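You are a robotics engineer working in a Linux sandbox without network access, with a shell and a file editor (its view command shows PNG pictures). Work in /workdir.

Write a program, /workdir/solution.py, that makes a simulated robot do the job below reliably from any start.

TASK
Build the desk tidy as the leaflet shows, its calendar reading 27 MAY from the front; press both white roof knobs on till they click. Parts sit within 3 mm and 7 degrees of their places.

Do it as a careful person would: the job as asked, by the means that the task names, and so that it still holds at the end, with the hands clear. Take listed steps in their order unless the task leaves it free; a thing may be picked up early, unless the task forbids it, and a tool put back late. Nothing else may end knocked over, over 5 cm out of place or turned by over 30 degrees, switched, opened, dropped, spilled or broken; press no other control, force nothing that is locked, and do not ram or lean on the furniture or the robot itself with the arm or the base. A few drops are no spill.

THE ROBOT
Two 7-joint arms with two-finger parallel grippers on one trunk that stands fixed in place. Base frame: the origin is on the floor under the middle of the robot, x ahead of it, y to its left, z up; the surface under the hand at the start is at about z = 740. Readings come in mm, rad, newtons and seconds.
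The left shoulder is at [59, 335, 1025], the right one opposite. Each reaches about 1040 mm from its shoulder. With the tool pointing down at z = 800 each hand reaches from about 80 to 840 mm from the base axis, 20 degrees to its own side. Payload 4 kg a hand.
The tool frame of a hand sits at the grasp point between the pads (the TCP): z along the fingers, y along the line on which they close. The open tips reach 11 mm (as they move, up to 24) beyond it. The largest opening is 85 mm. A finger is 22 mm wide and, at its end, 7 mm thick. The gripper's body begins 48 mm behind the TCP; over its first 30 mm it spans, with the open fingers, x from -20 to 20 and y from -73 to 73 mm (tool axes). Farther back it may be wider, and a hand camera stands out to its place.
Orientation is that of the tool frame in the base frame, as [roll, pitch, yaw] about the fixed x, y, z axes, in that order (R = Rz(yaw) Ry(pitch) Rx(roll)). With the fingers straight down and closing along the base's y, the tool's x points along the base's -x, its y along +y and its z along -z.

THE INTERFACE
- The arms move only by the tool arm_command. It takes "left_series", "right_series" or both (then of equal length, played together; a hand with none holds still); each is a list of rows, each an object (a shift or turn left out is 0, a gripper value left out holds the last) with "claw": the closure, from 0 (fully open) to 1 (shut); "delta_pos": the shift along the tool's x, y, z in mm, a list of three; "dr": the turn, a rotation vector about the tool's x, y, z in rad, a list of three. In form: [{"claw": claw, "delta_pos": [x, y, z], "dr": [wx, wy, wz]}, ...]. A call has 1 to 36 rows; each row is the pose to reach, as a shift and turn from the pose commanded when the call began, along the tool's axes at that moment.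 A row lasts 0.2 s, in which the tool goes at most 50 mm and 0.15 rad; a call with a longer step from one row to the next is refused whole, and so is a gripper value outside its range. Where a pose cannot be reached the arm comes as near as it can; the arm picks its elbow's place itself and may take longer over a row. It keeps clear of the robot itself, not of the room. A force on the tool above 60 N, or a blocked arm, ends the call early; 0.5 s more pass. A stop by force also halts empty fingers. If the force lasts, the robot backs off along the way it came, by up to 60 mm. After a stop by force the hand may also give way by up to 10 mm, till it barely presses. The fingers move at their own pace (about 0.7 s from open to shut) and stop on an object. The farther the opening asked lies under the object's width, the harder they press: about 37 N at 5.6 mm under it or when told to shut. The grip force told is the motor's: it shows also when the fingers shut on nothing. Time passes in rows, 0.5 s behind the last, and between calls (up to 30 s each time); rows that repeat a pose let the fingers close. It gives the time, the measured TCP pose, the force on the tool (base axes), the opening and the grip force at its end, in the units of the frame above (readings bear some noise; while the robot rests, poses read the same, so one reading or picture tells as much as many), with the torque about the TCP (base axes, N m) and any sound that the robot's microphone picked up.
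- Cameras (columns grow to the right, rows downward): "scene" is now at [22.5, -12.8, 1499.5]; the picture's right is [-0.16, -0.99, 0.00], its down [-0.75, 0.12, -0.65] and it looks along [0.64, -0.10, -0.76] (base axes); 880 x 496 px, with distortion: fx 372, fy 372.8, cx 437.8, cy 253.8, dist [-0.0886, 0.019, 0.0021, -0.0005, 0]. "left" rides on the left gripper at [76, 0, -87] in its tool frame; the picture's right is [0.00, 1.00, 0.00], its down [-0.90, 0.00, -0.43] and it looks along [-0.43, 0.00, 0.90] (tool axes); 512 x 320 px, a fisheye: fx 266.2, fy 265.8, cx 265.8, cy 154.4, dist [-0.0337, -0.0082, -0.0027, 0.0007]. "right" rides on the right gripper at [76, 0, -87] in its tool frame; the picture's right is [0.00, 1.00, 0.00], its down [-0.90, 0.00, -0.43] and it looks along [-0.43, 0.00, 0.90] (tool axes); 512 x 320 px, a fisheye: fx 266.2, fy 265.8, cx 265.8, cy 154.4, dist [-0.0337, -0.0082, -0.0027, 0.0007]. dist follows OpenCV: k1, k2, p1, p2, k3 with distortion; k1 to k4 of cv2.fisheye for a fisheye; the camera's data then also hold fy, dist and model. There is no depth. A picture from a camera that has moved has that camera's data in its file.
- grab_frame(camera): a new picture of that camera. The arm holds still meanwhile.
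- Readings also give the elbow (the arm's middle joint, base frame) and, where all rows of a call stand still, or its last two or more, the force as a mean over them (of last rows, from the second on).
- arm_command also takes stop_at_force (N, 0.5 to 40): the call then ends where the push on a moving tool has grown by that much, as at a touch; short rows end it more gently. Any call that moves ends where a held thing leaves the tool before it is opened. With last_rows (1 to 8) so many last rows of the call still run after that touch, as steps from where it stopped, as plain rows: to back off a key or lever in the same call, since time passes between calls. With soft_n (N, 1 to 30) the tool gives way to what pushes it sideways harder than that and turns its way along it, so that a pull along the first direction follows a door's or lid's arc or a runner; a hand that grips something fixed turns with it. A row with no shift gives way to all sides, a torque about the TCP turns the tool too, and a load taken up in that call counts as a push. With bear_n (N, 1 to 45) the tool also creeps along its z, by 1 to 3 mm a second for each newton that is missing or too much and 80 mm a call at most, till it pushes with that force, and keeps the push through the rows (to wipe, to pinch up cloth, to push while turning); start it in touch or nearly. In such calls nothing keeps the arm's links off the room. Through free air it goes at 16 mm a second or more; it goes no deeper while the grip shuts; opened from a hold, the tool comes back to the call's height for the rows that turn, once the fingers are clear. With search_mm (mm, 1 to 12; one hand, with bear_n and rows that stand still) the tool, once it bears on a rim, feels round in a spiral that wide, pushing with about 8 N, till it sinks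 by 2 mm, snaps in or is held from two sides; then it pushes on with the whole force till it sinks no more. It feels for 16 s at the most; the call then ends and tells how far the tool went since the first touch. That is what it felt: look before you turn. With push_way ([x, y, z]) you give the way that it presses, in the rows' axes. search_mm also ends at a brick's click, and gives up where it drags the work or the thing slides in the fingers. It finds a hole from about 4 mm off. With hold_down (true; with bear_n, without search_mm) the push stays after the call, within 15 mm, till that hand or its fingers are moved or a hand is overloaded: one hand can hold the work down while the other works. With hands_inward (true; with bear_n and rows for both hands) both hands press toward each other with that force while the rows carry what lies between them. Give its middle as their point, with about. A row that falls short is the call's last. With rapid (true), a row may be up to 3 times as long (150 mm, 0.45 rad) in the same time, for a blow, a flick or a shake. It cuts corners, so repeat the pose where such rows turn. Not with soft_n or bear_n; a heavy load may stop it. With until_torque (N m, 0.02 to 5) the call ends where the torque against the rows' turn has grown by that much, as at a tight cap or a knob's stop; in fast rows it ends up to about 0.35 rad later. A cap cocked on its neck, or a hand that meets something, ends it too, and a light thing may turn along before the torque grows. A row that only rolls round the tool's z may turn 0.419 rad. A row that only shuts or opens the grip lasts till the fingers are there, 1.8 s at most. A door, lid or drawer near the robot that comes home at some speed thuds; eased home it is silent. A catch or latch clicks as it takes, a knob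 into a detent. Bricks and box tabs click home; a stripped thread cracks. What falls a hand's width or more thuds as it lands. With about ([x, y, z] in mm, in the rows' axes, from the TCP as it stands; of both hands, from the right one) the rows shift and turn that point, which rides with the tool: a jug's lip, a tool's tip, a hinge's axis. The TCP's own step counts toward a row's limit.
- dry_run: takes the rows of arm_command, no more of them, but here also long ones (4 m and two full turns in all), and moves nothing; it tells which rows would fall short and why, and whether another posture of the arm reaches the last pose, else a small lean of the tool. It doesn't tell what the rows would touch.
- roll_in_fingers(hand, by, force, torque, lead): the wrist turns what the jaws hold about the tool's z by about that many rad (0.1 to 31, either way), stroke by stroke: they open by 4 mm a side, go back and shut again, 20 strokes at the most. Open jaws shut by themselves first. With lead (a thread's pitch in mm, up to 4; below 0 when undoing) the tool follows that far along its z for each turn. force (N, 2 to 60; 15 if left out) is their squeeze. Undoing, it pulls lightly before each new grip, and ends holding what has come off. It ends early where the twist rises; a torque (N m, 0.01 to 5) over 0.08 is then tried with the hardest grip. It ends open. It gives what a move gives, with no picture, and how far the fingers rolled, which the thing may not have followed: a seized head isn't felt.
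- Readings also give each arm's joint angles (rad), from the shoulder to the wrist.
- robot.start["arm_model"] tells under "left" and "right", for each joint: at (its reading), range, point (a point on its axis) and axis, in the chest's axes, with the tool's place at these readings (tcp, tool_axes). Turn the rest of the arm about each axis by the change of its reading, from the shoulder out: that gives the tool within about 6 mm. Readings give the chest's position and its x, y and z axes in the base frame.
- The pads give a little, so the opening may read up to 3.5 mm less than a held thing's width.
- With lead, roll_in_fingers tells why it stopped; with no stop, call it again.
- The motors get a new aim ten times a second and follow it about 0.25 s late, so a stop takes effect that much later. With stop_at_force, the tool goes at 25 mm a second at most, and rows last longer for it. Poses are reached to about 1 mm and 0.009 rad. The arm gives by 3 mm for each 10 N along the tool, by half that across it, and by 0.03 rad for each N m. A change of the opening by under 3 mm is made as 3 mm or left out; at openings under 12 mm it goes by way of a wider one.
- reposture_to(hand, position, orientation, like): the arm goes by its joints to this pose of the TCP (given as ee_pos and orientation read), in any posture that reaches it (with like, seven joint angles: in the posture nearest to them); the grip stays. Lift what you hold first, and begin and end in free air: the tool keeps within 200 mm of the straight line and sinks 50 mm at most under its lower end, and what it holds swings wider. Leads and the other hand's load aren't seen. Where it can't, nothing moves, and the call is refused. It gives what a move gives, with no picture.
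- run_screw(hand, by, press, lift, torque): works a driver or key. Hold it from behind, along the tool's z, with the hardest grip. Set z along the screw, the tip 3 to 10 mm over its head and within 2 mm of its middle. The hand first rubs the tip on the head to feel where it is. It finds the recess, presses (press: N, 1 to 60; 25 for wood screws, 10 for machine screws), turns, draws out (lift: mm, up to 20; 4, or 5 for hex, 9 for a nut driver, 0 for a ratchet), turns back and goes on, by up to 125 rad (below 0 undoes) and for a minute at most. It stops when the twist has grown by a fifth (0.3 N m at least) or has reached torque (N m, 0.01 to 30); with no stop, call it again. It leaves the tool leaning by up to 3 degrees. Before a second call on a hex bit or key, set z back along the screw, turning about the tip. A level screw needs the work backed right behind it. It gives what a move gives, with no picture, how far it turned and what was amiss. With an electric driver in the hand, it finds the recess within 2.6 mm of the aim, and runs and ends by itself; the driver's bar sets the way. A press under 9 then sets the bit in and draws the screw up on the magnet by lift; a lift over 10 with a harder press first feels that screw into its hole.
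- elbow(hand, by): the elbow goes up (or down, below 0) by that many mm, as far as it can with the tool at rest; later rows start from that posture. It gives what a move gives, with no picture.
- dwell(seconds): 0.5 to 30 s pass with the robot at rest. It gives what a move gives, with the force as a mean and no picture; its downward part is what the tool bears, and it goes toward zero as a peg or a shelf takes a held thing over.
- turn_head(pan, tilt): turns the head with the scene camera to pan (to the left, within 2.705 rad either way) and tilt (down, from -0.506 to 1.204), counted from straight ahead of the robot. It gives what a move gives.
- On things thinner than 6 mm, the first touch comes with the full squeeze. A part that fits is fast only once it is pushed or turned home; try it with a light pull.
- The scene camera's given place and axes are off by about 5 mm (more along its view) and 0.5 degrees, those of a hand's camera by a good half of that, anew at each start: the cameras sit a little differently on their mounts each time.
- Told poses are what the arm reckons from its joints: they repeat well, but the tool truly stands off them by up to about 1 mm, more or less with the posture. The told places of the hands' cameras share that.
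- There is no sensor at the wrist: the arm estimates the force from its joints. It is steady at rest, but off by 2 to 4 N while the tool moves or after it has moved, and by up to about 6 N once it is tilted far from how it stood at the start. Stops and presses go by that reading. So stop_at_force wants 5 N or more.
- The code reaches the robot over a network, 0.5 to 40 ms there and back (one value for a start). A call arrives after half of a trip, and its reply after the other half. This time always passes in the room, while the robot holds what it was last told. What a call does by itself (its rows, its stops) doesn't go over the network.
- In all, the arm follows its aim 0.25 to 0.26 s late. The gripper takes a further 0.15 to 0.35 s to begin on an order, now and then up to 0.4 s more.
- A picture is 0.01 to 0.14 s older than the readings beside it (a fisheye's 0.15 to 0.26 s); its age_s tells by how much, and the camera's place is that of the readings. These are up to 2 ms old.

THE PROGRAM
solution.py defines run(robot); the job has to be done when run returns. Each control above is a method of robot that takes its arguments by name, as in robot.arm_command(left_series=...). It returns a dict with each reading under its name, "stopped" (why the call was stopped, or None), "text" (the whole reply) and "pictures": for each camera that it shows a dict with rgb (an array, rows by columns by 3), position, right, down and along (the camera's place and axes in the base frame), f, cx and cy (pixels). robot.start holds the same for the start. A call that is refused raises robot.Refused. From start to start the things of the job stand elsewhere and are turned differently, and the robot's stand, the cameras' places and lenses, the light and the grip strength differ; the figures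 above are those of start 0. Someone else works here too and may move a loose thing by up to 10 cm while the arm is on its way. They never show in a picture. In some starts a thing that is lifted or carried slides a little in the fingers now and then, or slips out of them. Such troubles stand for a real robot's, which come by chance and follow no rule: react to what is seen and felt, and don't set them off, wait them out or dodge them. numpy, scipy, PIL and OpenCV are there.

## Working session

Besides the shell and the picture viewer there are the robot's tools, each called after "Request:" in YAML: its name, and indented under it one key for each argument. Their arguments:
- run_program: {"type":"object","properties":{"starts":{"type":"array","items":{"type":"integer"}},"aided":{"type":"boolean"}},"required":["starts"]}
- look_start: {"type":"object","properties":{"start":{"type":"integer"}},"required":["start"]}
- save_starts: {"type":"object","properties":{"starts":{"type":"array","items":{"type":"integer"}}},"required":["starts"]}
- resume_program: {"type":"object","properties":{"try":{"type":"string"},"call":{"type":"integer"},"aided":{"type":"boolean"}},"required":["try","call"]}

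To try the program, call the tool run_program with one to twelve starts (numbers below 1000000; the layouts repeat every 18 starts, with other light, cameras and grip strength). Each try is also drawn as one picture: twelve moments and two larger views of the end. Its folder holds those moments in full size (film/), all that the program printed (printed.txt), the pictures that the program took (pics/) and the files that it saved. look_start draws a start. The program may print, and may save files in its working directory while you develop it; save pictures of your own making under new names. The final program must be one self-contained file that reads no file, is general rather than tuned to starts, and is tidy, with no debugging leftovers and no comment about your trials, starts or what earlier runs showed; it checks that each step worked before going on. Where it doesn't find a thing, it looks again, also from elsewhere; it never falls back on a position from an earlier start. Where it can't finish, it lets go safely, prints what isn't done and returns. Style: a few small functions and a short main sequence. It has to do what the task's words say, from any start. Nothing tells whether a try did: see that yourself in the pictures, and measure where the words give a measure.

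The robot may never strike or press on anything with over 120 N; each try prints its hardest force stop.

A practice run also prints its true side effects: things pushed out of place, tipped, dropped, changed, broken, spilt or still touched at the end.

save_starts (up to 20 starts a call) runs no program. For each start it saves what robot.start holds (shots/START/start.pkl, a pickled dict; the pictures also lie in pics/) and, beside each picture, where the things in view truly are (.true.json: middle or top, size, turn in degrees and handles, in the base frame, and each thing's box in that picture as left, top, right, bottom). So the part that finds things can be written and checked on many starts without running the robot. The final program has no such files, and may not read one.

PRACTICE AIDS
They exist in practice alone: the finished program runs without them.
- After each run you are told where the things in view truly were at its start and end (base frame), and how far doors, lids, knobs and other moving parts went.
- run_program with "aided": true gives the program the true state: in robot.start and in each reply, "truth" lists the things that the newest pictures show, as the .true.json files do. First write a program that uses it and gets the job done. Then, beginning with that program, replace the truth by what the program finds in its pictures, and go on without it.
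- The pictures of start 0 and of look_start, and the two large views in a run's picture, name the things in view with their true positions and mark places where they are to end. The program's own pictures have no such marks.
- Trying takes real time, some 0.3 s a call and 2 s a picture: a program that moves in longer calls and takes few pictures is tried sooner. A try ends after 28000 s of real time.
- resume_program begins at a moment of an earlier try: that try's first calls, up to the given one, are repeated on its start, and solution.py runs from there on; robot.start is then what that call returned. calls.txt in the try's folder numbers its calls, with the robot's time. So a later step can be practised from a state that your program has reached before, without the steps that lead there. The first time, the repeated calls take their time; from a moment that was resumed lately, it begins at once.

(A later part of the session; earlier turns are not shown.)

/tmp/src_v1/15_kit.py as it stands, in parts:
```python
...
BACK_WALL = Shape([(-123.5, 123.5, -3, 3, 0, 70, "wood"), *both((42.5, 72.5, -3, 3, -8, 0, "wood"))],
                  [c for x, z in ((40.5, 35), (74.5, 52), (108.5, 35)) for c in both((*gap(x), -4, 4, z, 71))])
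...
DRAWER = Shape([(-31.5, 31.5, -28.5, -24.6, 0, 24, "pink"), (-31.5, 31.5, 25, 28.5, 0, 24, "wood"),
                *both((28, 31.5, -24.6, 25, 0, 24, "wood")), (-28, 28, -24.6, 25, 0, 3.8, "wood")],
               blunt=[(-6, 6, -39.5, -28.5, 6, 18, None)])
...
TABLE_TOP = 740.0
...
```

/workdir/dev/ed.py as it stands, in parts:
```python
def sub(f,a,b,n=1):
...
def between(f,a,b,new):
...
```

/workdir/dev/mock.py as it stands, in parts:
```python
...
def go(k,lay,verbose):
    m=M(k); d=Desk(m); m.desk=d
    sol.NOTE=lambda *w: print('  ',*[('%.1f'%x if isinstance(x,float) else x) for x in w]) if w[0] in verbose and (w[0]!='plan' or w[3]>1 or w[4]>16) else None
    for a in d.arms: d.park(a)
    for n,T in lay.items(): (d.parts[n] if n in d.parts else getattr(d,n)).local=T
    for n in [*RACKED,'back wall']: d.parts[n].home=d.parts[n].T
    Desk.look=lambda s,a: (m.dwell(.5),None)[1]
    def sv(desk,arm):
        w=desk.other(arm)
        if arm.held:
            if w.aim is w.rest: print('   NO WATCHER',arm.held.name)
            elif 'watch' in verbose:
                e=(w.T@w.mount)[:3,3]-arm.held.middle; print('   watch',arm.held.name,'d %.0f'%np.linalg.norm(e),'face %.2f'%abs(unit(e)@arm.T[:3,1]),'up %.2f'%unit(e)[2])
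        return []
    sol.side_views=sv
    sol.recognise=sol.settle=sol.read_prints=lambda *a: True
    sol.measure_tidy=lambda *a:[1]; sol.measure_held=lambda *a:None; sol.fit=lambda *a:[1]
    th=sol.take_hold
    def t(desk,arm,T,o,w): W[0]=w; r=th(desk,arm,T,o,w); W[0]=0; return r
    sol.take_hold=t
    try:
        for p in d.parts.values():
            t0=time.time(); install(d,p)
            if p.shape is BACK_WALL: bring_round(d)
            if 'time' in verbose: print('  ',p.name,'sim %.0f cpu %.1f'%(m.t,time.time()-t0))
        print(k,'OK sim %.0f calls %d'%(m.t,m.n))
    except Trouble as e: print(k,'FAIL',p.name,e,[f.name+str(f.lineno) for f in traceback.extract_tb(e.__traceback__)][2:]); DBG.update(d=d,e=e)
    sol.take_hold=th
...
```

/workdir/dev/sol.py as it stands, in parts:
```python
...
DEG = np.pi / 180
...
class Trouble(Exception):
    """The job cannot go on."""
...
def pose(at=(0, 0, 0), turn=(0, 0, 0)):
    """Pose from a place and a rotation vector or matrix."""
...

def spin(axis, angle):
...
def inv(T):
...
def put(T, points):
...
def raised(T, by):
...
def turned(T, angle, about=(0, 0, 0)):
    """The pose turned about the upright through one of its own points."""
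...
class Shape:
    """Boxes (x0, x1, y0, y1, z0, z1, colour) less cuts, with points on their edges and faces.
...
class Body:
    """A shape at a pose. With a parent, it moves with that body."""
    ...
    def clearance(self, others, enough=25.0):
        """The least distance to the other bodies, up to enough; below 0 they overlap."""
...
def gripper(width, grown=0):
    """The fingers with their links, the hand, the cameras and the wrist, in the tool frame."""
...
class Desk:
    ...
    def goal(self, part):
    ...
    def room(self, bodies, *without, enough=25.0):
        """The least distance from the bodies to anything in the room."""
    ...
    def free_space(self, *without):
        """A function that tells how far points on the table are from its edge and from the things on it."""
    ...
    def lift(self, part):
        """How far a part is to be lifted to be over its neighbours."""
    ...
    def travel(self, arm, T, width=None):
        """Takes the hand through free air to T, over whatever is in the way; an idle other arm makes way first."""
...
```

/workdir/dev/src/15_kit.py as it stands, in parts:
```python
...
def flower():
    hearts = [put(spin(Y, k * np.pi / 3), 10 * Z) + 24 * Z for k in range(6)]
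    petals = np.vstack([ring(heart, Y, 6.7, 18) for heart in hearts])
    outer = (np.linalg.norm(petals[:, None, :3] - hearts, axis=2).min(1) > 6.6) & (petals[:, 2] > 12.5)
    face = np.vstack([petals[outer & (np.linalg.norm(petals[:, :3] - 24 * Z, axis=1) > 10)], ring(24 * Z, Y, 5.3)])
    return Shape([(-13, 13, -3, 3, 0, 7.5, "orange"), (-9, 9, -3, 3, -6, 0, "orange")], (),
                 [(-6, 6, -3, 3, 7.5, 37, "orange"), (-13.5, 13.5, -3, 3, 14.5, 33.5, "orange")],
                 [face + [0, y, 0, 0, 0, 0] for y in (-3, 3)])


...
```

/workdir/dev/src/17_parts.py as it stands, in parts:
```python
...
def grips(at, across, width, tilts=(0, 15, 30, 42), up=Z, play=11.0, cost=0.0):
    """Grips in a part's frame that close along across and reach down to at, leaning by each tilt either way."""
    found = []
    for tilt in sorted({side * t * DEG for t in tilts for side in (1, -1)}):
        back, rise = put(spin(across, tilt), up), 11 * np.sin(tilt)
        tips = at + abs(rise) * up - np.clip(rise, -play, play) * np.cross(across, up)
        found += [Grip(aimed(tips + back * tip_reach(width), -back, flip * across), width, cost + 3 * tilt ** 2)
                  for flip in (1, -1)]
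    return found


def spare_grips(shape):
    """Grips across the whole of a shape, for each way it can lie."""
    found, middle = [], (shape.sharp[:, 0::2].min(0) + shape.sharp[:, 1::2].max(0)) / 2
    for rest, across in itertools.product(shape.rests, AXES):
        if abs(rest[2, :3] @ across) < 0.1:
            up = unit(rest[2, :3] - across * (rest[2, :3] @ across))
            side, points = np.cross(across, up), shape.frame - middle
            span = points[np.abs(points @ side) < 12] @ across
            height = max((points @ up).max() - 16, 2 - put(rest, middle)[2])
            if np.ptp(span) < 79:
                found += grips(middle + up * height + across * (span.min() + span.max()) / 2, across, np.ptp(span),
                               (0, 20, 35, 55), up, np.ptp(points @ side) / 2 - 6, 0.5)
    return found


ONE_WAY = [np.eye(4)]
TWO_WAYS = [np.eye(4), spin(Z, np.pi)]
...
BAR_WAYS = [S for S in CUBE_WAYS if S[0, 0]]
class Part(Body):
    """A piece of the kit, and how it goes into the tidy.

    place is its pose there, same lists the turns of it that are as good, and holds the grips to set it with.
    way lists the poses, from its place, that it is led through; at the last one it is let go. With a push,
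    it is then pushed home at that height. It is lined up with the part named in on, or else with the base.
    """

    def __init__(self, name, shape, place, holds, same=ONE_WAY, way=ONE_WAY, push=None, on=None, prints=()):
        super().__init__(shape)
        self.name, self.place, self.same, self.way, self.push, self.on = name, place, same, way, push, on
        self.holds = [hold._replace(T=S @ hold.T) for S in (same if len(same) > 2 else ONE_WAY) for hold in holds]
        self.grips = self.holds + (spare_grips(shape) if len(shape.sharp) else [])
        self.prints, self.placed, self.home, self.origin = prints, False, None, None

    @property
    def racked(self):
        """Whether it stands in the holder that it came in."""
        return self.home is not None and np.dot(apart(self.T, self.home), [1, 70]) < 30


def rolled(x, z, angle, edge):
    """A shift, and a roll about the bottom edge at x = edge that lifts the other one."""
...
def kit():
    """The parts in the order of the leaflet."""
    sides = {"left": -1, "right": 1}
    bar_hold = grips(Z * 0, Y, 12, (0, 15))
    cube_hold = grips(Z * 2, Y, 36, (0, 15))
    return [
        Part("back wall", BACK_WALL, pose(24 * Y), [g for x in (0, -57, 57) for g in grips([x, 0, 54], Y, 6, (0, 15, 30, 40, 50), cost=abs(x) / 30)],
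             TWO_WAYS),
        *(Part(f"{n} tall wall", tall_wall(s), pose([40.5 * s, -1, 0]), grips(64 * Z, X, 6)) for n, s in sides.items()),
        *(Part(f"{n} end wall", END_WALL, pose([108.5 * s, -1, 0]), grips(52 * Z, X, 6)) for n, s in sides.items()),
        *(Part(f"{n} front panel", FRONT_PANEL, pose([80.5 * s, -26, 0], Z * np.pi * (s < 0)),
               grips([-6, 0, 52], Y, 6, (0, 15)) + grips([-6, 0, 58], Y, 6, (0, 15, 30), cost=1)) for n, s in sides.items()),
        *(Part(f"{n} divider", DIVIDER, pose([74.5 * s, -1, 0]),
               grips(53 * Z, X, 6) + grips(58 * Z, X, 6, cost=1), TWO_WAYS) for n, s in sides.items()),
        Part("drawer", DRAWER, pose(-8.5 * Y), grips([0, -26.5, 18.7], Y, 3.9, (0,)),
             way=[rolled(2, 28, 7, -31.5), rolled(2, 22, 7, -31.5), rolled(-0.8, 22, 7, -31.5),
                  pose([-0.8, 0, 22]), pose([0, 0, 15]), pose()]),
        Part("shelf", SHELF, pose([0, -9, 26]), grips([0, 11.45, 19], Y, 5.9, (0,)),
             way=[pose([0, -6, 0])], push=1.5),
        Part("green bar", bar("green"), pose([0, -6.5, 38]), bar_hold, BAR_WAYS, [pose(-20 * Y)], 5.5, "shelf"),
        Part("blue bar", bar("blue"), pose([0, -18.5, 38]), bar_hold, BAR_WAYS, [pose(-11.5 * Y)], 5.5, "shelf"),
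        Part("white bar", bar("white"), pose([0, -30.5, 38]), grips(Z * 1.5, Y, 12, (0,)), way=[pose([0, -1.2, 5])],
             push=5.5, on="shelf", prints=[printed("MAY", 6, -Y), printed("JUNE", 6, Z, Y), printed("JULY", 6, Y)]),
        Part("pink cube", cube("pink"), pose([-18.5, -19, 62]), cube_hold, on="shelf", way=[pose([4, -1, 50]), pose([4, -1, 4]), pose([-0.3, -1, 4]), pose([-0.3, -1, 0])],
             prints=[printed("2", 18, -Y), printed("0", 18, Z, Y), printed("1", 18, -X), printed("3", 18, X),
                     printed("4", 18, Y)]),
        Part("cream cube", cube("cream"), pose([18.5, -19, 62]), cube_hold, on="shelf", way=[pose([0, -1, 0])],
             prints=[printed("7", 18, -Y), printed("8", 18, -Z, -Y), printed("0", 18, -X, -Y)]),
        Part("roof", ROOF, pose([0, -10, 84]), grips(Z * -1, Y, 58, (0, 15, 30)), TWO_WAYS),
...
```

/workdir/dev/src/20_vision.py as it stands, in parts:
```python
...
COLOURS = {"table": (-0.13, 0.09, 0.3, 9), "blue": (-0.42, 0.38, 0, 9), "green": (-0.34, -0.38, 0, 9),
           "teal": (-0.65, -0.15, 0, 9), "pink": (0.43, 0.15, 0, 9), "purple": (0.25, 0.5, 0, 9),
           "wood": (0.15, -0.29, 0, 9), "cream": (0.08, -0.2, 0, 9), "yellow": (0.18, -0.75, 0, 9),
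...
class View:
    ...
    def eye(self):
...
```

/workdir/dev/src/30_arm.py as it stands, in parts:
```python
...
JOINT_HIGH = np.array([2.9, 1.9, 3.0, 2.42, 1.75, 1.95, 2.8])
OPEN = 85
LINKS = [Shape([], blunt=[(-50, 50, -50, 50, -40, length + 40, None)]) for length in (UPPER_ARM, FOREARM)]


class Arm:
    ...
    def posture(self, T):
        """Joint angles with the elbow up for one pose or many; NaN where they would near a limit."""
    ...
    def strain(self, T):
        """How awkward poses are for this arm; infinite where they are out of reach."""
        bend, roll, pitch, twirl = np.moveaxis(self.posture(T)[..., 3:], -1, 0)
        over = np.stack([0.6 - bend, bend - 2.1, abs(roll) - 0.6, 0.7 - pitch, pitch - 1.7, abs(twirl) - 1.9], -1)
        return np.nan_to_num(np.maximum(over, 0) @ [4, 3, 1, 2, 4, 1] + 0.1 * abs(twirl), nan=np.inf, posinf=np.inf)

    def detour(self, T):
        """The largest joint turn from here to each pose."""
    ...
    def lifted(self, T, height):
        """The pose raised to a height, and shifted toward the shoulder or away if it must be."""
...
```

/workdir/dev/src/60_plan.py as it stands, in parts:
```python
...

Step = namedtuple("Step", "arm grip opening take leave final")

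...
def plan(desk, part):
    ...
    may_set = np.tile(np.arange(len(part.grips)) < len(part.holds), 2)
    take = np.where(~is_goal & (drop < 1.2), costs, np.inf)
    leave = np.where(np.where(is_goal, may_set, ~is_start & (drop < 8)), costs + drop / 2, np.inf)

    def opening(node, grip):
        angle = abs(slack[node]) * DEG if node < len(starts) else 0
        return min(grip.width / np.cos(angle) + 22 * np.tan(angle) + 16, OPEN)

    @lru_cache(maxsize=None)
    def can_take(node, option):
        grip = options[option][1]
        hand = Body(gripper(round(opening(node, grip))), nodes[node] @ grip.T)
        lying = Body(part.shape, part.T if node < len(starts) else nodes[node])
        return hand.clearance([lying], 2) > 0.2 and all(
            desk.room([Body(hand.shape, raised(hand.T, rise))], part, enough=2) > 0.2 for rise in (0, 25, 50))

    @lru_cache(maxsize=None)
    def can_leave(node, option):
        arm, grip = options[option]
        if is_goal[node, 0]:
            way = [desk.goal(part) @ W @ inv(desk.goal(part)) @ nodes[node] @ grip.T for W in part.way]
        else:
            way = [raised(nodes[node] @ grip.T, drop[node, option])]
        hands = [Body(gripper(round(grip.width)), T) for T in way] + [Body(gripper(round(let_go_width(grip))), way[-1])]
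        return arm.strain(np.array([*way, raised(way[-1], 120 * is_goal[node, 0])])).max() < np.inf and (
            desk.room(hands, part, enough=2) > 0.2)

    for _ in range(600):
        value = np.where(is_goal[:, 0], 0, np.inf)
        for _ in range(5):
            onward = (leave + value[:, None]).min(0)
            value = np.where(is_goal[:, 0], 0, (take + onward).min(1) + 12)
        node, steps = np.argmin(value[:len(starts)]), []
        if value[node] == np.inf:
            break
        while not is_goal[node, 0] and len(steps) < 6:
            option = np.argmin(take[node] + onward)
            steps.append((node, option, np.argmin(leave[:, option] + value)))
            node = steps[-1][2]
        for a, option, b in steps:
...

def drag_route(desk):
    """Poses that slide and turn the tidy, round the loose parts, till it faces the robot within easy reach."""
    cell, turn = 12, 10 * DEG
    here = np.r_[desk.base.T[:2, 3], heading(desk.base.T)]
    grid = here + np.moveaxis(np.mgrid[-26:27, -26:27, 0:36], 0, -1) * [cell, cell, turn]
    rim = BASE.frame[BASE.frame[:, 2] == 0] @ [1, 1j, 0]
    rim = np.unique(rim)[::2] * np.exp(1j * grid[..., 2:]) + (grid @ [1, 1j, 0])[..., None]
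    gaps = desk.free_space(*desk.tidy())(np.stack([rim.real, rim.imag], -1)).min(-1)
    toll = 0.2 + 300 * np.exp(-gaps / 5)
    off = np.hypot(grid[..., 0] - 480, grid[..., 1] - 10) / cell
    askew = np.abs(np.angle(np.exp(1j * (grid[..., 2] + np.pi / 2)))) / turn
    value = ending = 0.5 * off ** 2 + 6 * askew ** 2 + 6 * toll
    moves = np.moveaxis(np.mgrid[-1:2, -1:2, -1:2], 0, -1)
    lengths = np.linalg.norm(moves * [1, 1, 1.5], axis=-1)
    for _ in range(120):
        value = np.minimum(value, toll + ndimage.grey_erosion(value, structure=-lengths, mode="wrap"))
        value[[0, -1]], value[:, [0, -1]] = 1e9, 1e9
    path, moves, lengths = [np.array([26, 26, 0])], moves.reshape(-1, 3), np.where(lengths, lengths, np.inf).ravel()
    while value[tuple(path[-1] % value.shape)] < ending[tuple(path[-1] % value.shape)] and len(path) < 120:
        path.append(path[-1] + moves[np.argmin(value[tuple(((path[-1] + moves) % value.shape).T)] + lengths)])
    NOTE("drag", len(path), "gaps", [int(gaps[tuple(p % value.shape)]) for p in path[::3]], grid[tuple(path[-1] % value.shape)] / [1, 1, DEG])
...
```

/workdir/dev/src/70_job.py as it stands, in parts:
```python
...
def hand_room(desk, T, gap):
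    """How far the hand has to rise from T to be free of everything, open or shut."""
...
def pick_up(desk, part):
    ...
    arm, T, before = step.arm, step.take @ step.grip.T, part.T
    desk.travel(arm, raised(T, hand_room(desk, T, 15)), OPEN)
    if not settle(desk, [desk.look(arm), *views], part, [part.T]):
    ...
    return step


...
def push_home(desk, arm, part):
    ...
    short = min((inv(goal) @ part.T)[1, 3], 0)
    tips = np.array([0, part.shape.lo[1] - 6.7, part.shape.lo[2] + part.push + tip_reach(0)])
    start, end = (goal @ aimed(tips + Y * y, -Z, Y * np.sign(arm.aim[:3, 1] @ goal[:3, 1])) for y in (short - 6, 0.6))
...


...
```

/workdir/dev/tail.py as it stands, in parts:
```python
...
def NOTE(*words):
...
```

```bash
cd /workdir/dev && python3 - <<'EOF'
from ed import *
sub('src/20_vision.py','"teal": (-0.65, -0.15, 0, 9)','"teal": (-0.76, -0.06, 0, 9)')
sub('src/15_kit.py','(-13.5, 13.5, -3, 3, 14.5, 33.5, "orange")','(-15.2, 15.2, -3, 3, 16, 32, "orange")')
between('src/17_parts.py','def spare_grips','ONE_WAY =','''@lru_cache
def spare_grips(shape):
    """Grips across a shape from each of its six sides: in the middle and near the ends, deep and less deep."""
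    solid = Shape([(*box, None) for box, colour in zip(shape.boxes, shape.colours) if colour])
    found = []
    for up, across in itertools.product([*AXES, *-AXES], AXES):
        if abs(up @ across) > 0.5:
            continue
        side = np.cross(across, up)
        s, a, h = (solid.frame @ np.c_[side, across, up]).T
        end = np.ptp(s) / 2 - 12
        for off in (0, -end, end) if end > 15 else (0,):
            at = (s.min() + s.max()) / 2 + off
            near, deepest = abs(s - at) < 11, h.min() + 1.5
            for height in {max(h[near].max() - depth, deepest) for depth in (17, 33 * (len(shape.boxes) > 1) or 17)}:
                span = a[near & (h > height + 1)]
                if np.ptp(span) < 80:
                    tips = side * at + up * height + across * (span.min() + span.max()) / 2
                    found += grips(tips, across, np.ptp(span), (0, 20, 35, 45, 55), up, max(end + 4 - abs(off), 3),
                                   0.5 + abs(off) / 30 + np.ptp(span) / 80)
    return found


''')
sub('src/17_parts.py',"cost + 3 * tilt ** 2)","cost + tilt ** 2)")
sub('src/17_parts.py','''        self.grips = self.holds + (spare_grips(shape) if len(shape.sharp) else [])
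''','')
sub('src/17_parts.py','''    @property
    def racked''','''    @property
    def grips(self):
        return self.holds + (spare_grips(self.shape) if len(self.shape.sharp) else [])

    @property
    def racked''')
between('src/17_parts.py','        Part("drawer"','        Part("shelf"','''        Part("drawer", DRAWER, pose(-8.5 * Y), grips([0, 26.75, 9], Y, 3.5, (0,)), push=1.5,
             way=[pose(-20 * Y) @ W for W in (rolled(2, 28, 7, -31.5), rolled(2, 22, 7, -31.5), rolled(-0.8, 22, 7, -31.5),
                                              pose([-0.8, 0, 22]), pose([0, 0, 15]), pose())]),
''')
sub('src/17_parts.py','''    bar_hold = grips(Z * 0, Y, 12, (0, 15))
''','')
sub('src/17_parts.py','38]), bar_hold, BAR_WAYS, [pose(-20 * Y)]','38]), grips(Z * -4, Y, 12, (0, 15)), BAR_WAYS, [pose(-21 * Y)]')
sub('src/17_parts.py','38]), bar_hold, BAR_WAYS, [pose(-11.5 * Y)]','38]), grips(Z * -0.3, Y, 12, (0, 15)), BAR_WAYS, [pose(-12.5 * Y)]')
sub('src/30_arm.py','''        over = np.stack([0.6 - bend, bend - 2.1, abs(roll) - 0.6, 0.7 - pitch, pitch - 1.7, abs(twirl) - 1.9], -1)
        return np.nan_to_num(np.maximum(over, 0) @ [4, 3, 1, 2, 4, 1]''','''        over = np.stack([0.3 - bend, 0.6 - bend, bend - 2.1, abs(roll) - 0.6, 0.7 - pitch, pitch - 1.7, abs(twirl) - 1.9], -1)
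        return np.nan_to_num(np.maximum(over, 0) @ [20, 4, 3, 1, 2, 4, 1]''')
between('src/60_plan.py','Step = namedtuple','def drag_route','''# The part is taken at one pose and left at another: in its place (final), with the other hand (then), or on the table.
Step = namedtuple("Step", "arm grip opening take leave final then")


def let_go_width(grip):
    return min(max(grip.width + 7, 12), OPEN)


def free_spots(desk, part):
    """A roomy spot on the table in front of each arm."""
    spots = np.mgrid[300:760:12, -500:500:12, TABLE_TOP:TABLE_TOP + 1].reshape(3, -1).T
    spare = np.minimum(desk.free_space(part)(spots) - np.linalg.norm(part.shape.size) / 2, 55)
    return [spots[np.argmax(6 * spare - np.linalg.norm(spots[:, :2] - [480, y], axis=1))] for y in (-230, 230)]


def leeways(part):
    """Poses that the closing fingers may bring a part into, each with its angle to them and a fee.

    At the edge of the reach a loose part may be turned a little, and the back wall leant in its stand.
    """
    if not part.racked:
        return [(turned(part.T, a * DEG, part.shape.middle), a, abs(a) / 3) for a in (0, 15, -15, 30, -30)]
    leans = (0, 3, -3, 6, -6) if part.shape is BACK_WALL else (0,)
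    return [(part.T @ spin(X, a * DEG), a, a * a / 5) for a in leans]


class Planner:
    """Ways to bring a part to its place.

    Its poses are where it lies, where it goes, and where it can be laid down; each option is an arm with a grip.
    The costs of taking and leaving it at each pose with each option are tabled, and struck out as they prove unfit.
    """

    def __init__(self, desk, part):
        self.desk, self.part, self.checked = desk, part, {}
        starts, slack, fees = zip(*leeways(part))
        goals, self.spots = [desk.goal(part) @ S for S in part.same], free_spots(desk, part)
        stages = [pose(at, Z * a * DEG) @ rest for at in self.spots for a in range(0, 360, 45) for rest in part.shape.rests]
        self.poses, self.options = np.array([*starts, *goals, *stages]), list(itertools.product(desk.arms, part.grips))
        kinds = np.repeat([0, 1, 2], [len(starts), len(goals), len(stages)])
        self.is_start, self.is_goal, self.slack = kinds == 0, kinds == 1, np.r_[slack, np.zeros(len(kinds) - len(slack))]

        tools = self.poses[:, None] @ np.array([grip.T for grip in part.grips])
        slant = np.arccos(np.clip(-tools[..., 2, 2], -1, 1))
        upright = slant < 1.15
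        costs = np.full((len(kinds), 2, len(part.grips)), np.inf)
        for i, arm in enumerate(desk.arms):
            T, start = tools[upright], self.is_start[np.nonzero(upright)[0]]
            costs[:, i][upright] = (arm.strain(T) + arm.strain(raised(T, max(desk.lift(part), 70))) + 2 * slant[upright] ** 2
                                    + start * (0.3 * arm.detour(T) + 2 * (arm.aim is arm.rest)))
        costs = costs.reshape(len(kinds), -1) + [grip.cost for _, grip in self.options]
        costs[self.is_start] += np.c_[list(fees)]
        lowest = np.stack([(self.poses[:, 2, :3] @ put(grip.T, gripper(round(grip.width)).box_corners).T).min(1)
                           for grip in part.grips] * 2, 1) + self.poses[:, 2, 3:] - TABLE_TOP
        self.drop = np.maximum(1.5 - lowest, 0) * ~self.is_goal[:, None]
        is_hold = np.tile(np.arange(len(part.grips)) < len(part.holds), 2)
        self.take = np.where(~self.is_goal[:, None] & (self.drop < 1.2), costs, np.inf)
        self.leave = np.where(np.where(self.is_goal[:, None], is_hold, ~self.is_start[:, None] & (self.drop < 8)),
                              costs + self.drop / 2, np.inf)

    def opening(self, node, grip):
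        angle = abs(self.slack[node]) * DEG
        return min(grip.width / np.cos(angle) + 22 * np.tan(angle) + 16, OPEN)

    def fits(self, grip, T, width):
        """Whether the hand, with the grip's pose T on the part, comes in along its fingers without touching the part."""
        hands = [Body(gripper(round(w)), T @ pose(-Z * back)) for w, back in ((grip.width + 1, 0), (width, 0), (width, 20))]
        return Body(self.part.shape, np.eye(4)).clearance(hands, 2) > -0.3

    def can_take(self, node, option):
        grip = self.options[option][1]
        T, width = self.poses[node] @ grip.T, self.opening(node, grip)
        hands = [Body(gripper(round(width)), raised(T, rise)) for rise in (0, 12, 25, 50)]
        lying = Body(self.part.shape, self.part.T if self.is_start[node] else self.poses[node])
        across = np.ptp(self.part.shape.corners @ grip.T[:3, 0])
        return (grip.width * np.tan(abs(self.slack[node]) * DEG) < 0.4 * across and self.fits(grip, grip.T, width)
                and lying.clearance(hands, 2) > 0.2 and self.desk.room(hands, self.part, enough=2) > 0.2)

    def can_leave(self, node, option):
        (arm, grip), goal = self.options[option], self.desk.goal(self.part)
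        T = raised(self.poses[node] @ grip.T, self.drop[node, option])
        way = [goal @ W @ inv(goal) @ T for W in self.part.way] if self.is_goal[node] else [T]
        hands = [Body(gripper(round(grip.width)), T) for T in way] + [Body(gripper(round(let_go_width(grip))), way[-1])]
        return (arm.strain(np.array([*way, raised(way[-1], 120 * self.is_goal[node])])).max() < np.inf
                and self.desk.room(hands, self.part, enough=2) > 0.2)

    def holds_up(self, table, node, option):
        """Checks an entry of take or leave, and strikes it out if it is unfit."""
        key = table is self.take, node, option
        if key not in self.checked:
            self.checked[key] = (self.can_take if table is self.take else self.can_leave)(node, option)
            table[node, option] += 0 if self.checked[key] else np.inf
        return self.checked[key]

    def step(self, a, option, b):
        arm, grip = self.options[option]
        NOTE("plan", self.part.name, arm.name, "slack", self.slack[a], "w", grip.width, "final", self.is_goal[b],
             "tilts", np.degrees(np.arccos(-np.array([(self.poses[n] @ grip.T)[2, 2] for n in (a, b)]).clip(-1, 1))).round())
        return Step(arm, grip, self.opening(a, grip), self.poses[a], raised(self.poses[b], self.drop[b, option]),
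                    self.is_goal[b], None)

    def by_table(self, picks, unfinished=np.inf):
        """The first step of the best way with so many picks at most; at a cost, the way may end on the table."""
        for _ in range(3000):
            values = [np.where(self.is_goal, 0, unfinished)]
            for _ in range(picks):
                onward = (self.leave + values[-1][:, None]).min(0)
                best = (self.take + onward).min(1) + 12
                values.append(np.minimum(best, values[0]))
            node, steps = np.argmin(best[self.is_start]), []
            if best[node] == np.inf:
                return None
            for value in values[-2::-1]:
                option = np.argmin(self.take[node] + (self.leave + value[:, None]).min(0))
                steps.append((node, option, np.argmin(self.leave[:, option] + value)))
                node = steps[-1][2]
                if value[node] == values[0][node]:
                    break
            if all([self.holds_up(self.take, a, option) & self.holds_up(self.leave, b, option) for a, option, b in steps]):
                return self.step(*steps[0])

    def can_pass(self, first, second):
        """Whether one hand can take the part from the other without their touching."""
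        giving, taking = ([Body(gripper(round(min(grip.width + more, OPEN))), grip.T @ pose(-Z * back))
                           for more, back in ((0, 0), (16, 0), (16, 25))] for grip in (first, second))
        return (all(hand.clearance(taking[:2], 6) >= 6 for hand in giving) and giving[0].clearance(taking[2:], 6) >= 6
                and self.fits(second, second.T, min(second.width + 16, OPEN)))

    def by_hand(self):
        """The best way to take the part with one hand and pass it to the other, which sets it in."""
        turns = Rotation.from_euler("ZYZ", list(itertools.product(range(0, 360, 30), range(0, 181, 45), range(0, 360, 45))), True)
        airs = np.array([pose(at + 170 * Z, R) @ pose(-self.part.shape.middle) for at in self.spots for R in turns.as_matrix()])
        takes, leaves = self.take[self.is_start], np.where(self.is_goal[:, None], self.leave, np.inf)
        firsts, seconds = (np.flatnonzero(table.min(0) < np.inf) for table in (takes, leaves))
        strains = {o: arm.strain(airs @ grip.T) + arm.strain(airs @ grip.T @ pose(-Z * BACK_OFF)) + 3 * (airs @ grip.T)[:, 2, 2]
                   for o, (arm, grip) in enumerate(self.options) if o in firsts or o in seconds}
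        pairs = sorted((takes[:, o].min() + leaves[:, p].min() + (strains[o] + strains[p]).min(), o, p)
                       for o, p in itertools.product(firsts, seconds) if self.options[o][0] is not self.options[p][0]
                       and self.options[o][1].T[:3, 2] @ self.options[p][1].T[:3, 2] < 0.4)
        for cost, o, p in pairs:
            (giver, first), (taker, second) = self.options[o], self.options[p]
            a, b = takes[:, o].argmin(), leaves[:, p].argmin()
            if cost < np.inf and self.holds_up(self.take, a, o) and self.holds_up(self.leave, b, p) and self.can_pass(first, second):
                for i in np.argsort(strains[o] + strains[p])[:12]:
                    limbs = [arm.limbs(np.nan_to_num(arm.posture(airs[i] @ grip.T))) for arm, grip in (self.options[o], self.options[p])]
                    if (strains[o][i] + strains[p][i] < np.inf and self.desk.room([limbs[0][2], limbs[1][2]], self.part) > 20
                            and all(link.clearance(limbs[1 - k], 30) >= 30 for k in (0, 1) for link in limbs[k][:2])):
                        NOTE("handover", cost, airs[i][:3, 3], (airs[i] @ first.T)[:3, 2], (airs[i] @ second.T)[:3, 2])
                        then = self.step(b, p, b)._replace(take=airs[i])
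                        return self.step(a, o, a)._replace(leave=airs[i], then=then)


def plan(desk, part):
    """The first step of the handiest way to bring a part to its place."""
    ways = Planner(desk, part)
    step = ways.by_table(2) or ways.by_hand() or ways.by_table(4, 100)
    if step is None:
        raise Trouble(f"there is no way to grip the {part.name}")
    return step


''')
sub('src/30_arm.py',"OPEN = 85\n","OPEN = 85\nBACK_OFF = 70\n")
sub('src/70_job.py',"desk.travel(arm, raised(T, hand_room(desk, T, 15)), OPEN)","desk.travel(arm, arm.lifted(T, T[2, 3] + hand_room(desk, T, 15)), OPEN)")
sub('src/70_job.py',"tips = np.array([0, part.shape.lo[1] - 6.7,","tips = np.array([0, part.shape.lo[1] - (14.5 if part.shape is DRAWER else 6.7),")
EOF
./build.sh tail.py; sed -i "s/ if w\[0\] in verbose and (w\[0\]!='plan' or w\[3\]>1 or w\[4\]>16) else None/ if w[0] in verbose and (w[0]!='plan' or not w[8] or w[4] or max(w[10])>20) else None/" mock.py; (python3 mock.py plan,handover 5 2 > /tmp/m1.txt 2>&1 &  python3 mock.py plan,handover 6 3 > /tmp/m2.txt 2>&1; wait); cat /tmp/m1.txt /tmp/m2.txt | cut -c1-170 | head -70
```

```text
   plan drawer right slack 0.0 w 3.5 final False tilts [0. 0.]
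   plan drawer left slack 0.0 w 3.5 final False tilts [0. 0.]
   plan drawer right slack 0.0 w 3.5 final False tilts [0. 0.]
   plan drawer left slack 0.0 w 3.5 final False tilts [0. 0.]
   plan drawer right slack 0.0 w 3.5 final False tilts [0. 0.]
   plan drawer left slack 0.0 w 3.5 final False tilts [0. 0.]
   plan drawer right slack 0.0 w 3.5 final False tilts [0. 0.]
   plan drawer left slack 0.0 w 3.5 final False tilts [0. 0.]
   plan drawer right slack 0.0 w 3.5 final False tilts [0. 0.]
   plan drawer left slack 0.0 w 3.5 final False tilts [0. 0.]
5 FAIL drawer the drawer would not go in its place []
   plan back wall left slack 3.0 w 6 final True tilts [50. 50.]
   plan drawer left slack 0.0 w 57.0 final False tilts [35. 35.]
   plan drawer left slack 0.0 w 3.5 final False tilts [0. 0.]
   plan drawer right slack 0.0 w 3.5 final False tilts [0. 0.]
   plan drawer left slack 0.0 w 3.5 final False tilts [0. 0.]
   plan drawer right slack 0.0 w 3.5 final False tilts [0. 0.]
   plan drawer left slack 0.0 w 3.5 final False tilts [0. 0.]
   plan drawer right slack 0.0 w 3.5 final False tilts [0. 0.]
   plan drawer left slack 0.0 w 3.5 final False tilts [0. 0.]
   plan drawer right slack 0.0 w 3.5 final False tilts [0. 0.]
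   plan drawer left slack 0.0 w 3.5 final False tilts [0. 0.]
2 FAIL drawer the drawer would not go in its place []
   plan back wall left slack 3.0 w 6 final True tilts [50. 50.]
   plan drawer right slack 0.0 w 57.0 final False tilts [35. 35.]
   plan drawer left slack 0.0 w 3.5 final False tilts [0. 0.]
   plan drawer left slack 0.0 w 3.5 final False tilts [0. 0.]
   plan drawer left slack 0.0 w 3.5 final False tilts [0. 0.]
   plan drawer left slack 0.0 w 3.5 final False tilts [0. 0.]
   plan drawer left slack 0.0 w 3.5 final False tilts [0. 0.]
   plan drawer left slack 0.0 w 3.5 final False tilts [0. 0.]
   plan drawer left slack 0.0 w 3.5 final False tilts [0. 0.]
   plan drawer left slack 0.0 w 3.5 final False tilts [0. 0.]
   plan drawer left slack 0.0 w 3.5 final False tilts [0. 0.]
6 FAIL drawer the drawer would not go in its place []
   plan drawer right slack 0.0 w 3.5 final False tilts [0. 0.]
   plan drawer left slack 0.0 w 3.5 final False tilts [0. 0.]
   plan drawer right slack 0.0 w 3.5 final False tilts [0. 0.]
   plan drawer left slack 0.0 w 3.5 final False tilts [0. 0.]
   plan drawer right slack 0.0 w 3.5 final False tilts [0. 0.]
   plan drawer left slack 0.0 w 3.5 final False tilts [0. 0.]
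   plan drawer right slack 0.0 w 3.5 final False tilts [0. 0.]
   plan drawer left slack 0.0 w 3.5 final False tilts [0. 0.]
   plan drawer right slack 0.0 w 3.5 final False tilts [0. 0.]
   plan drawer left slack 0.0 w 3.5 final False tilts [0. 0.]
3 FAIL drawer the drawer would not go in its place []
```

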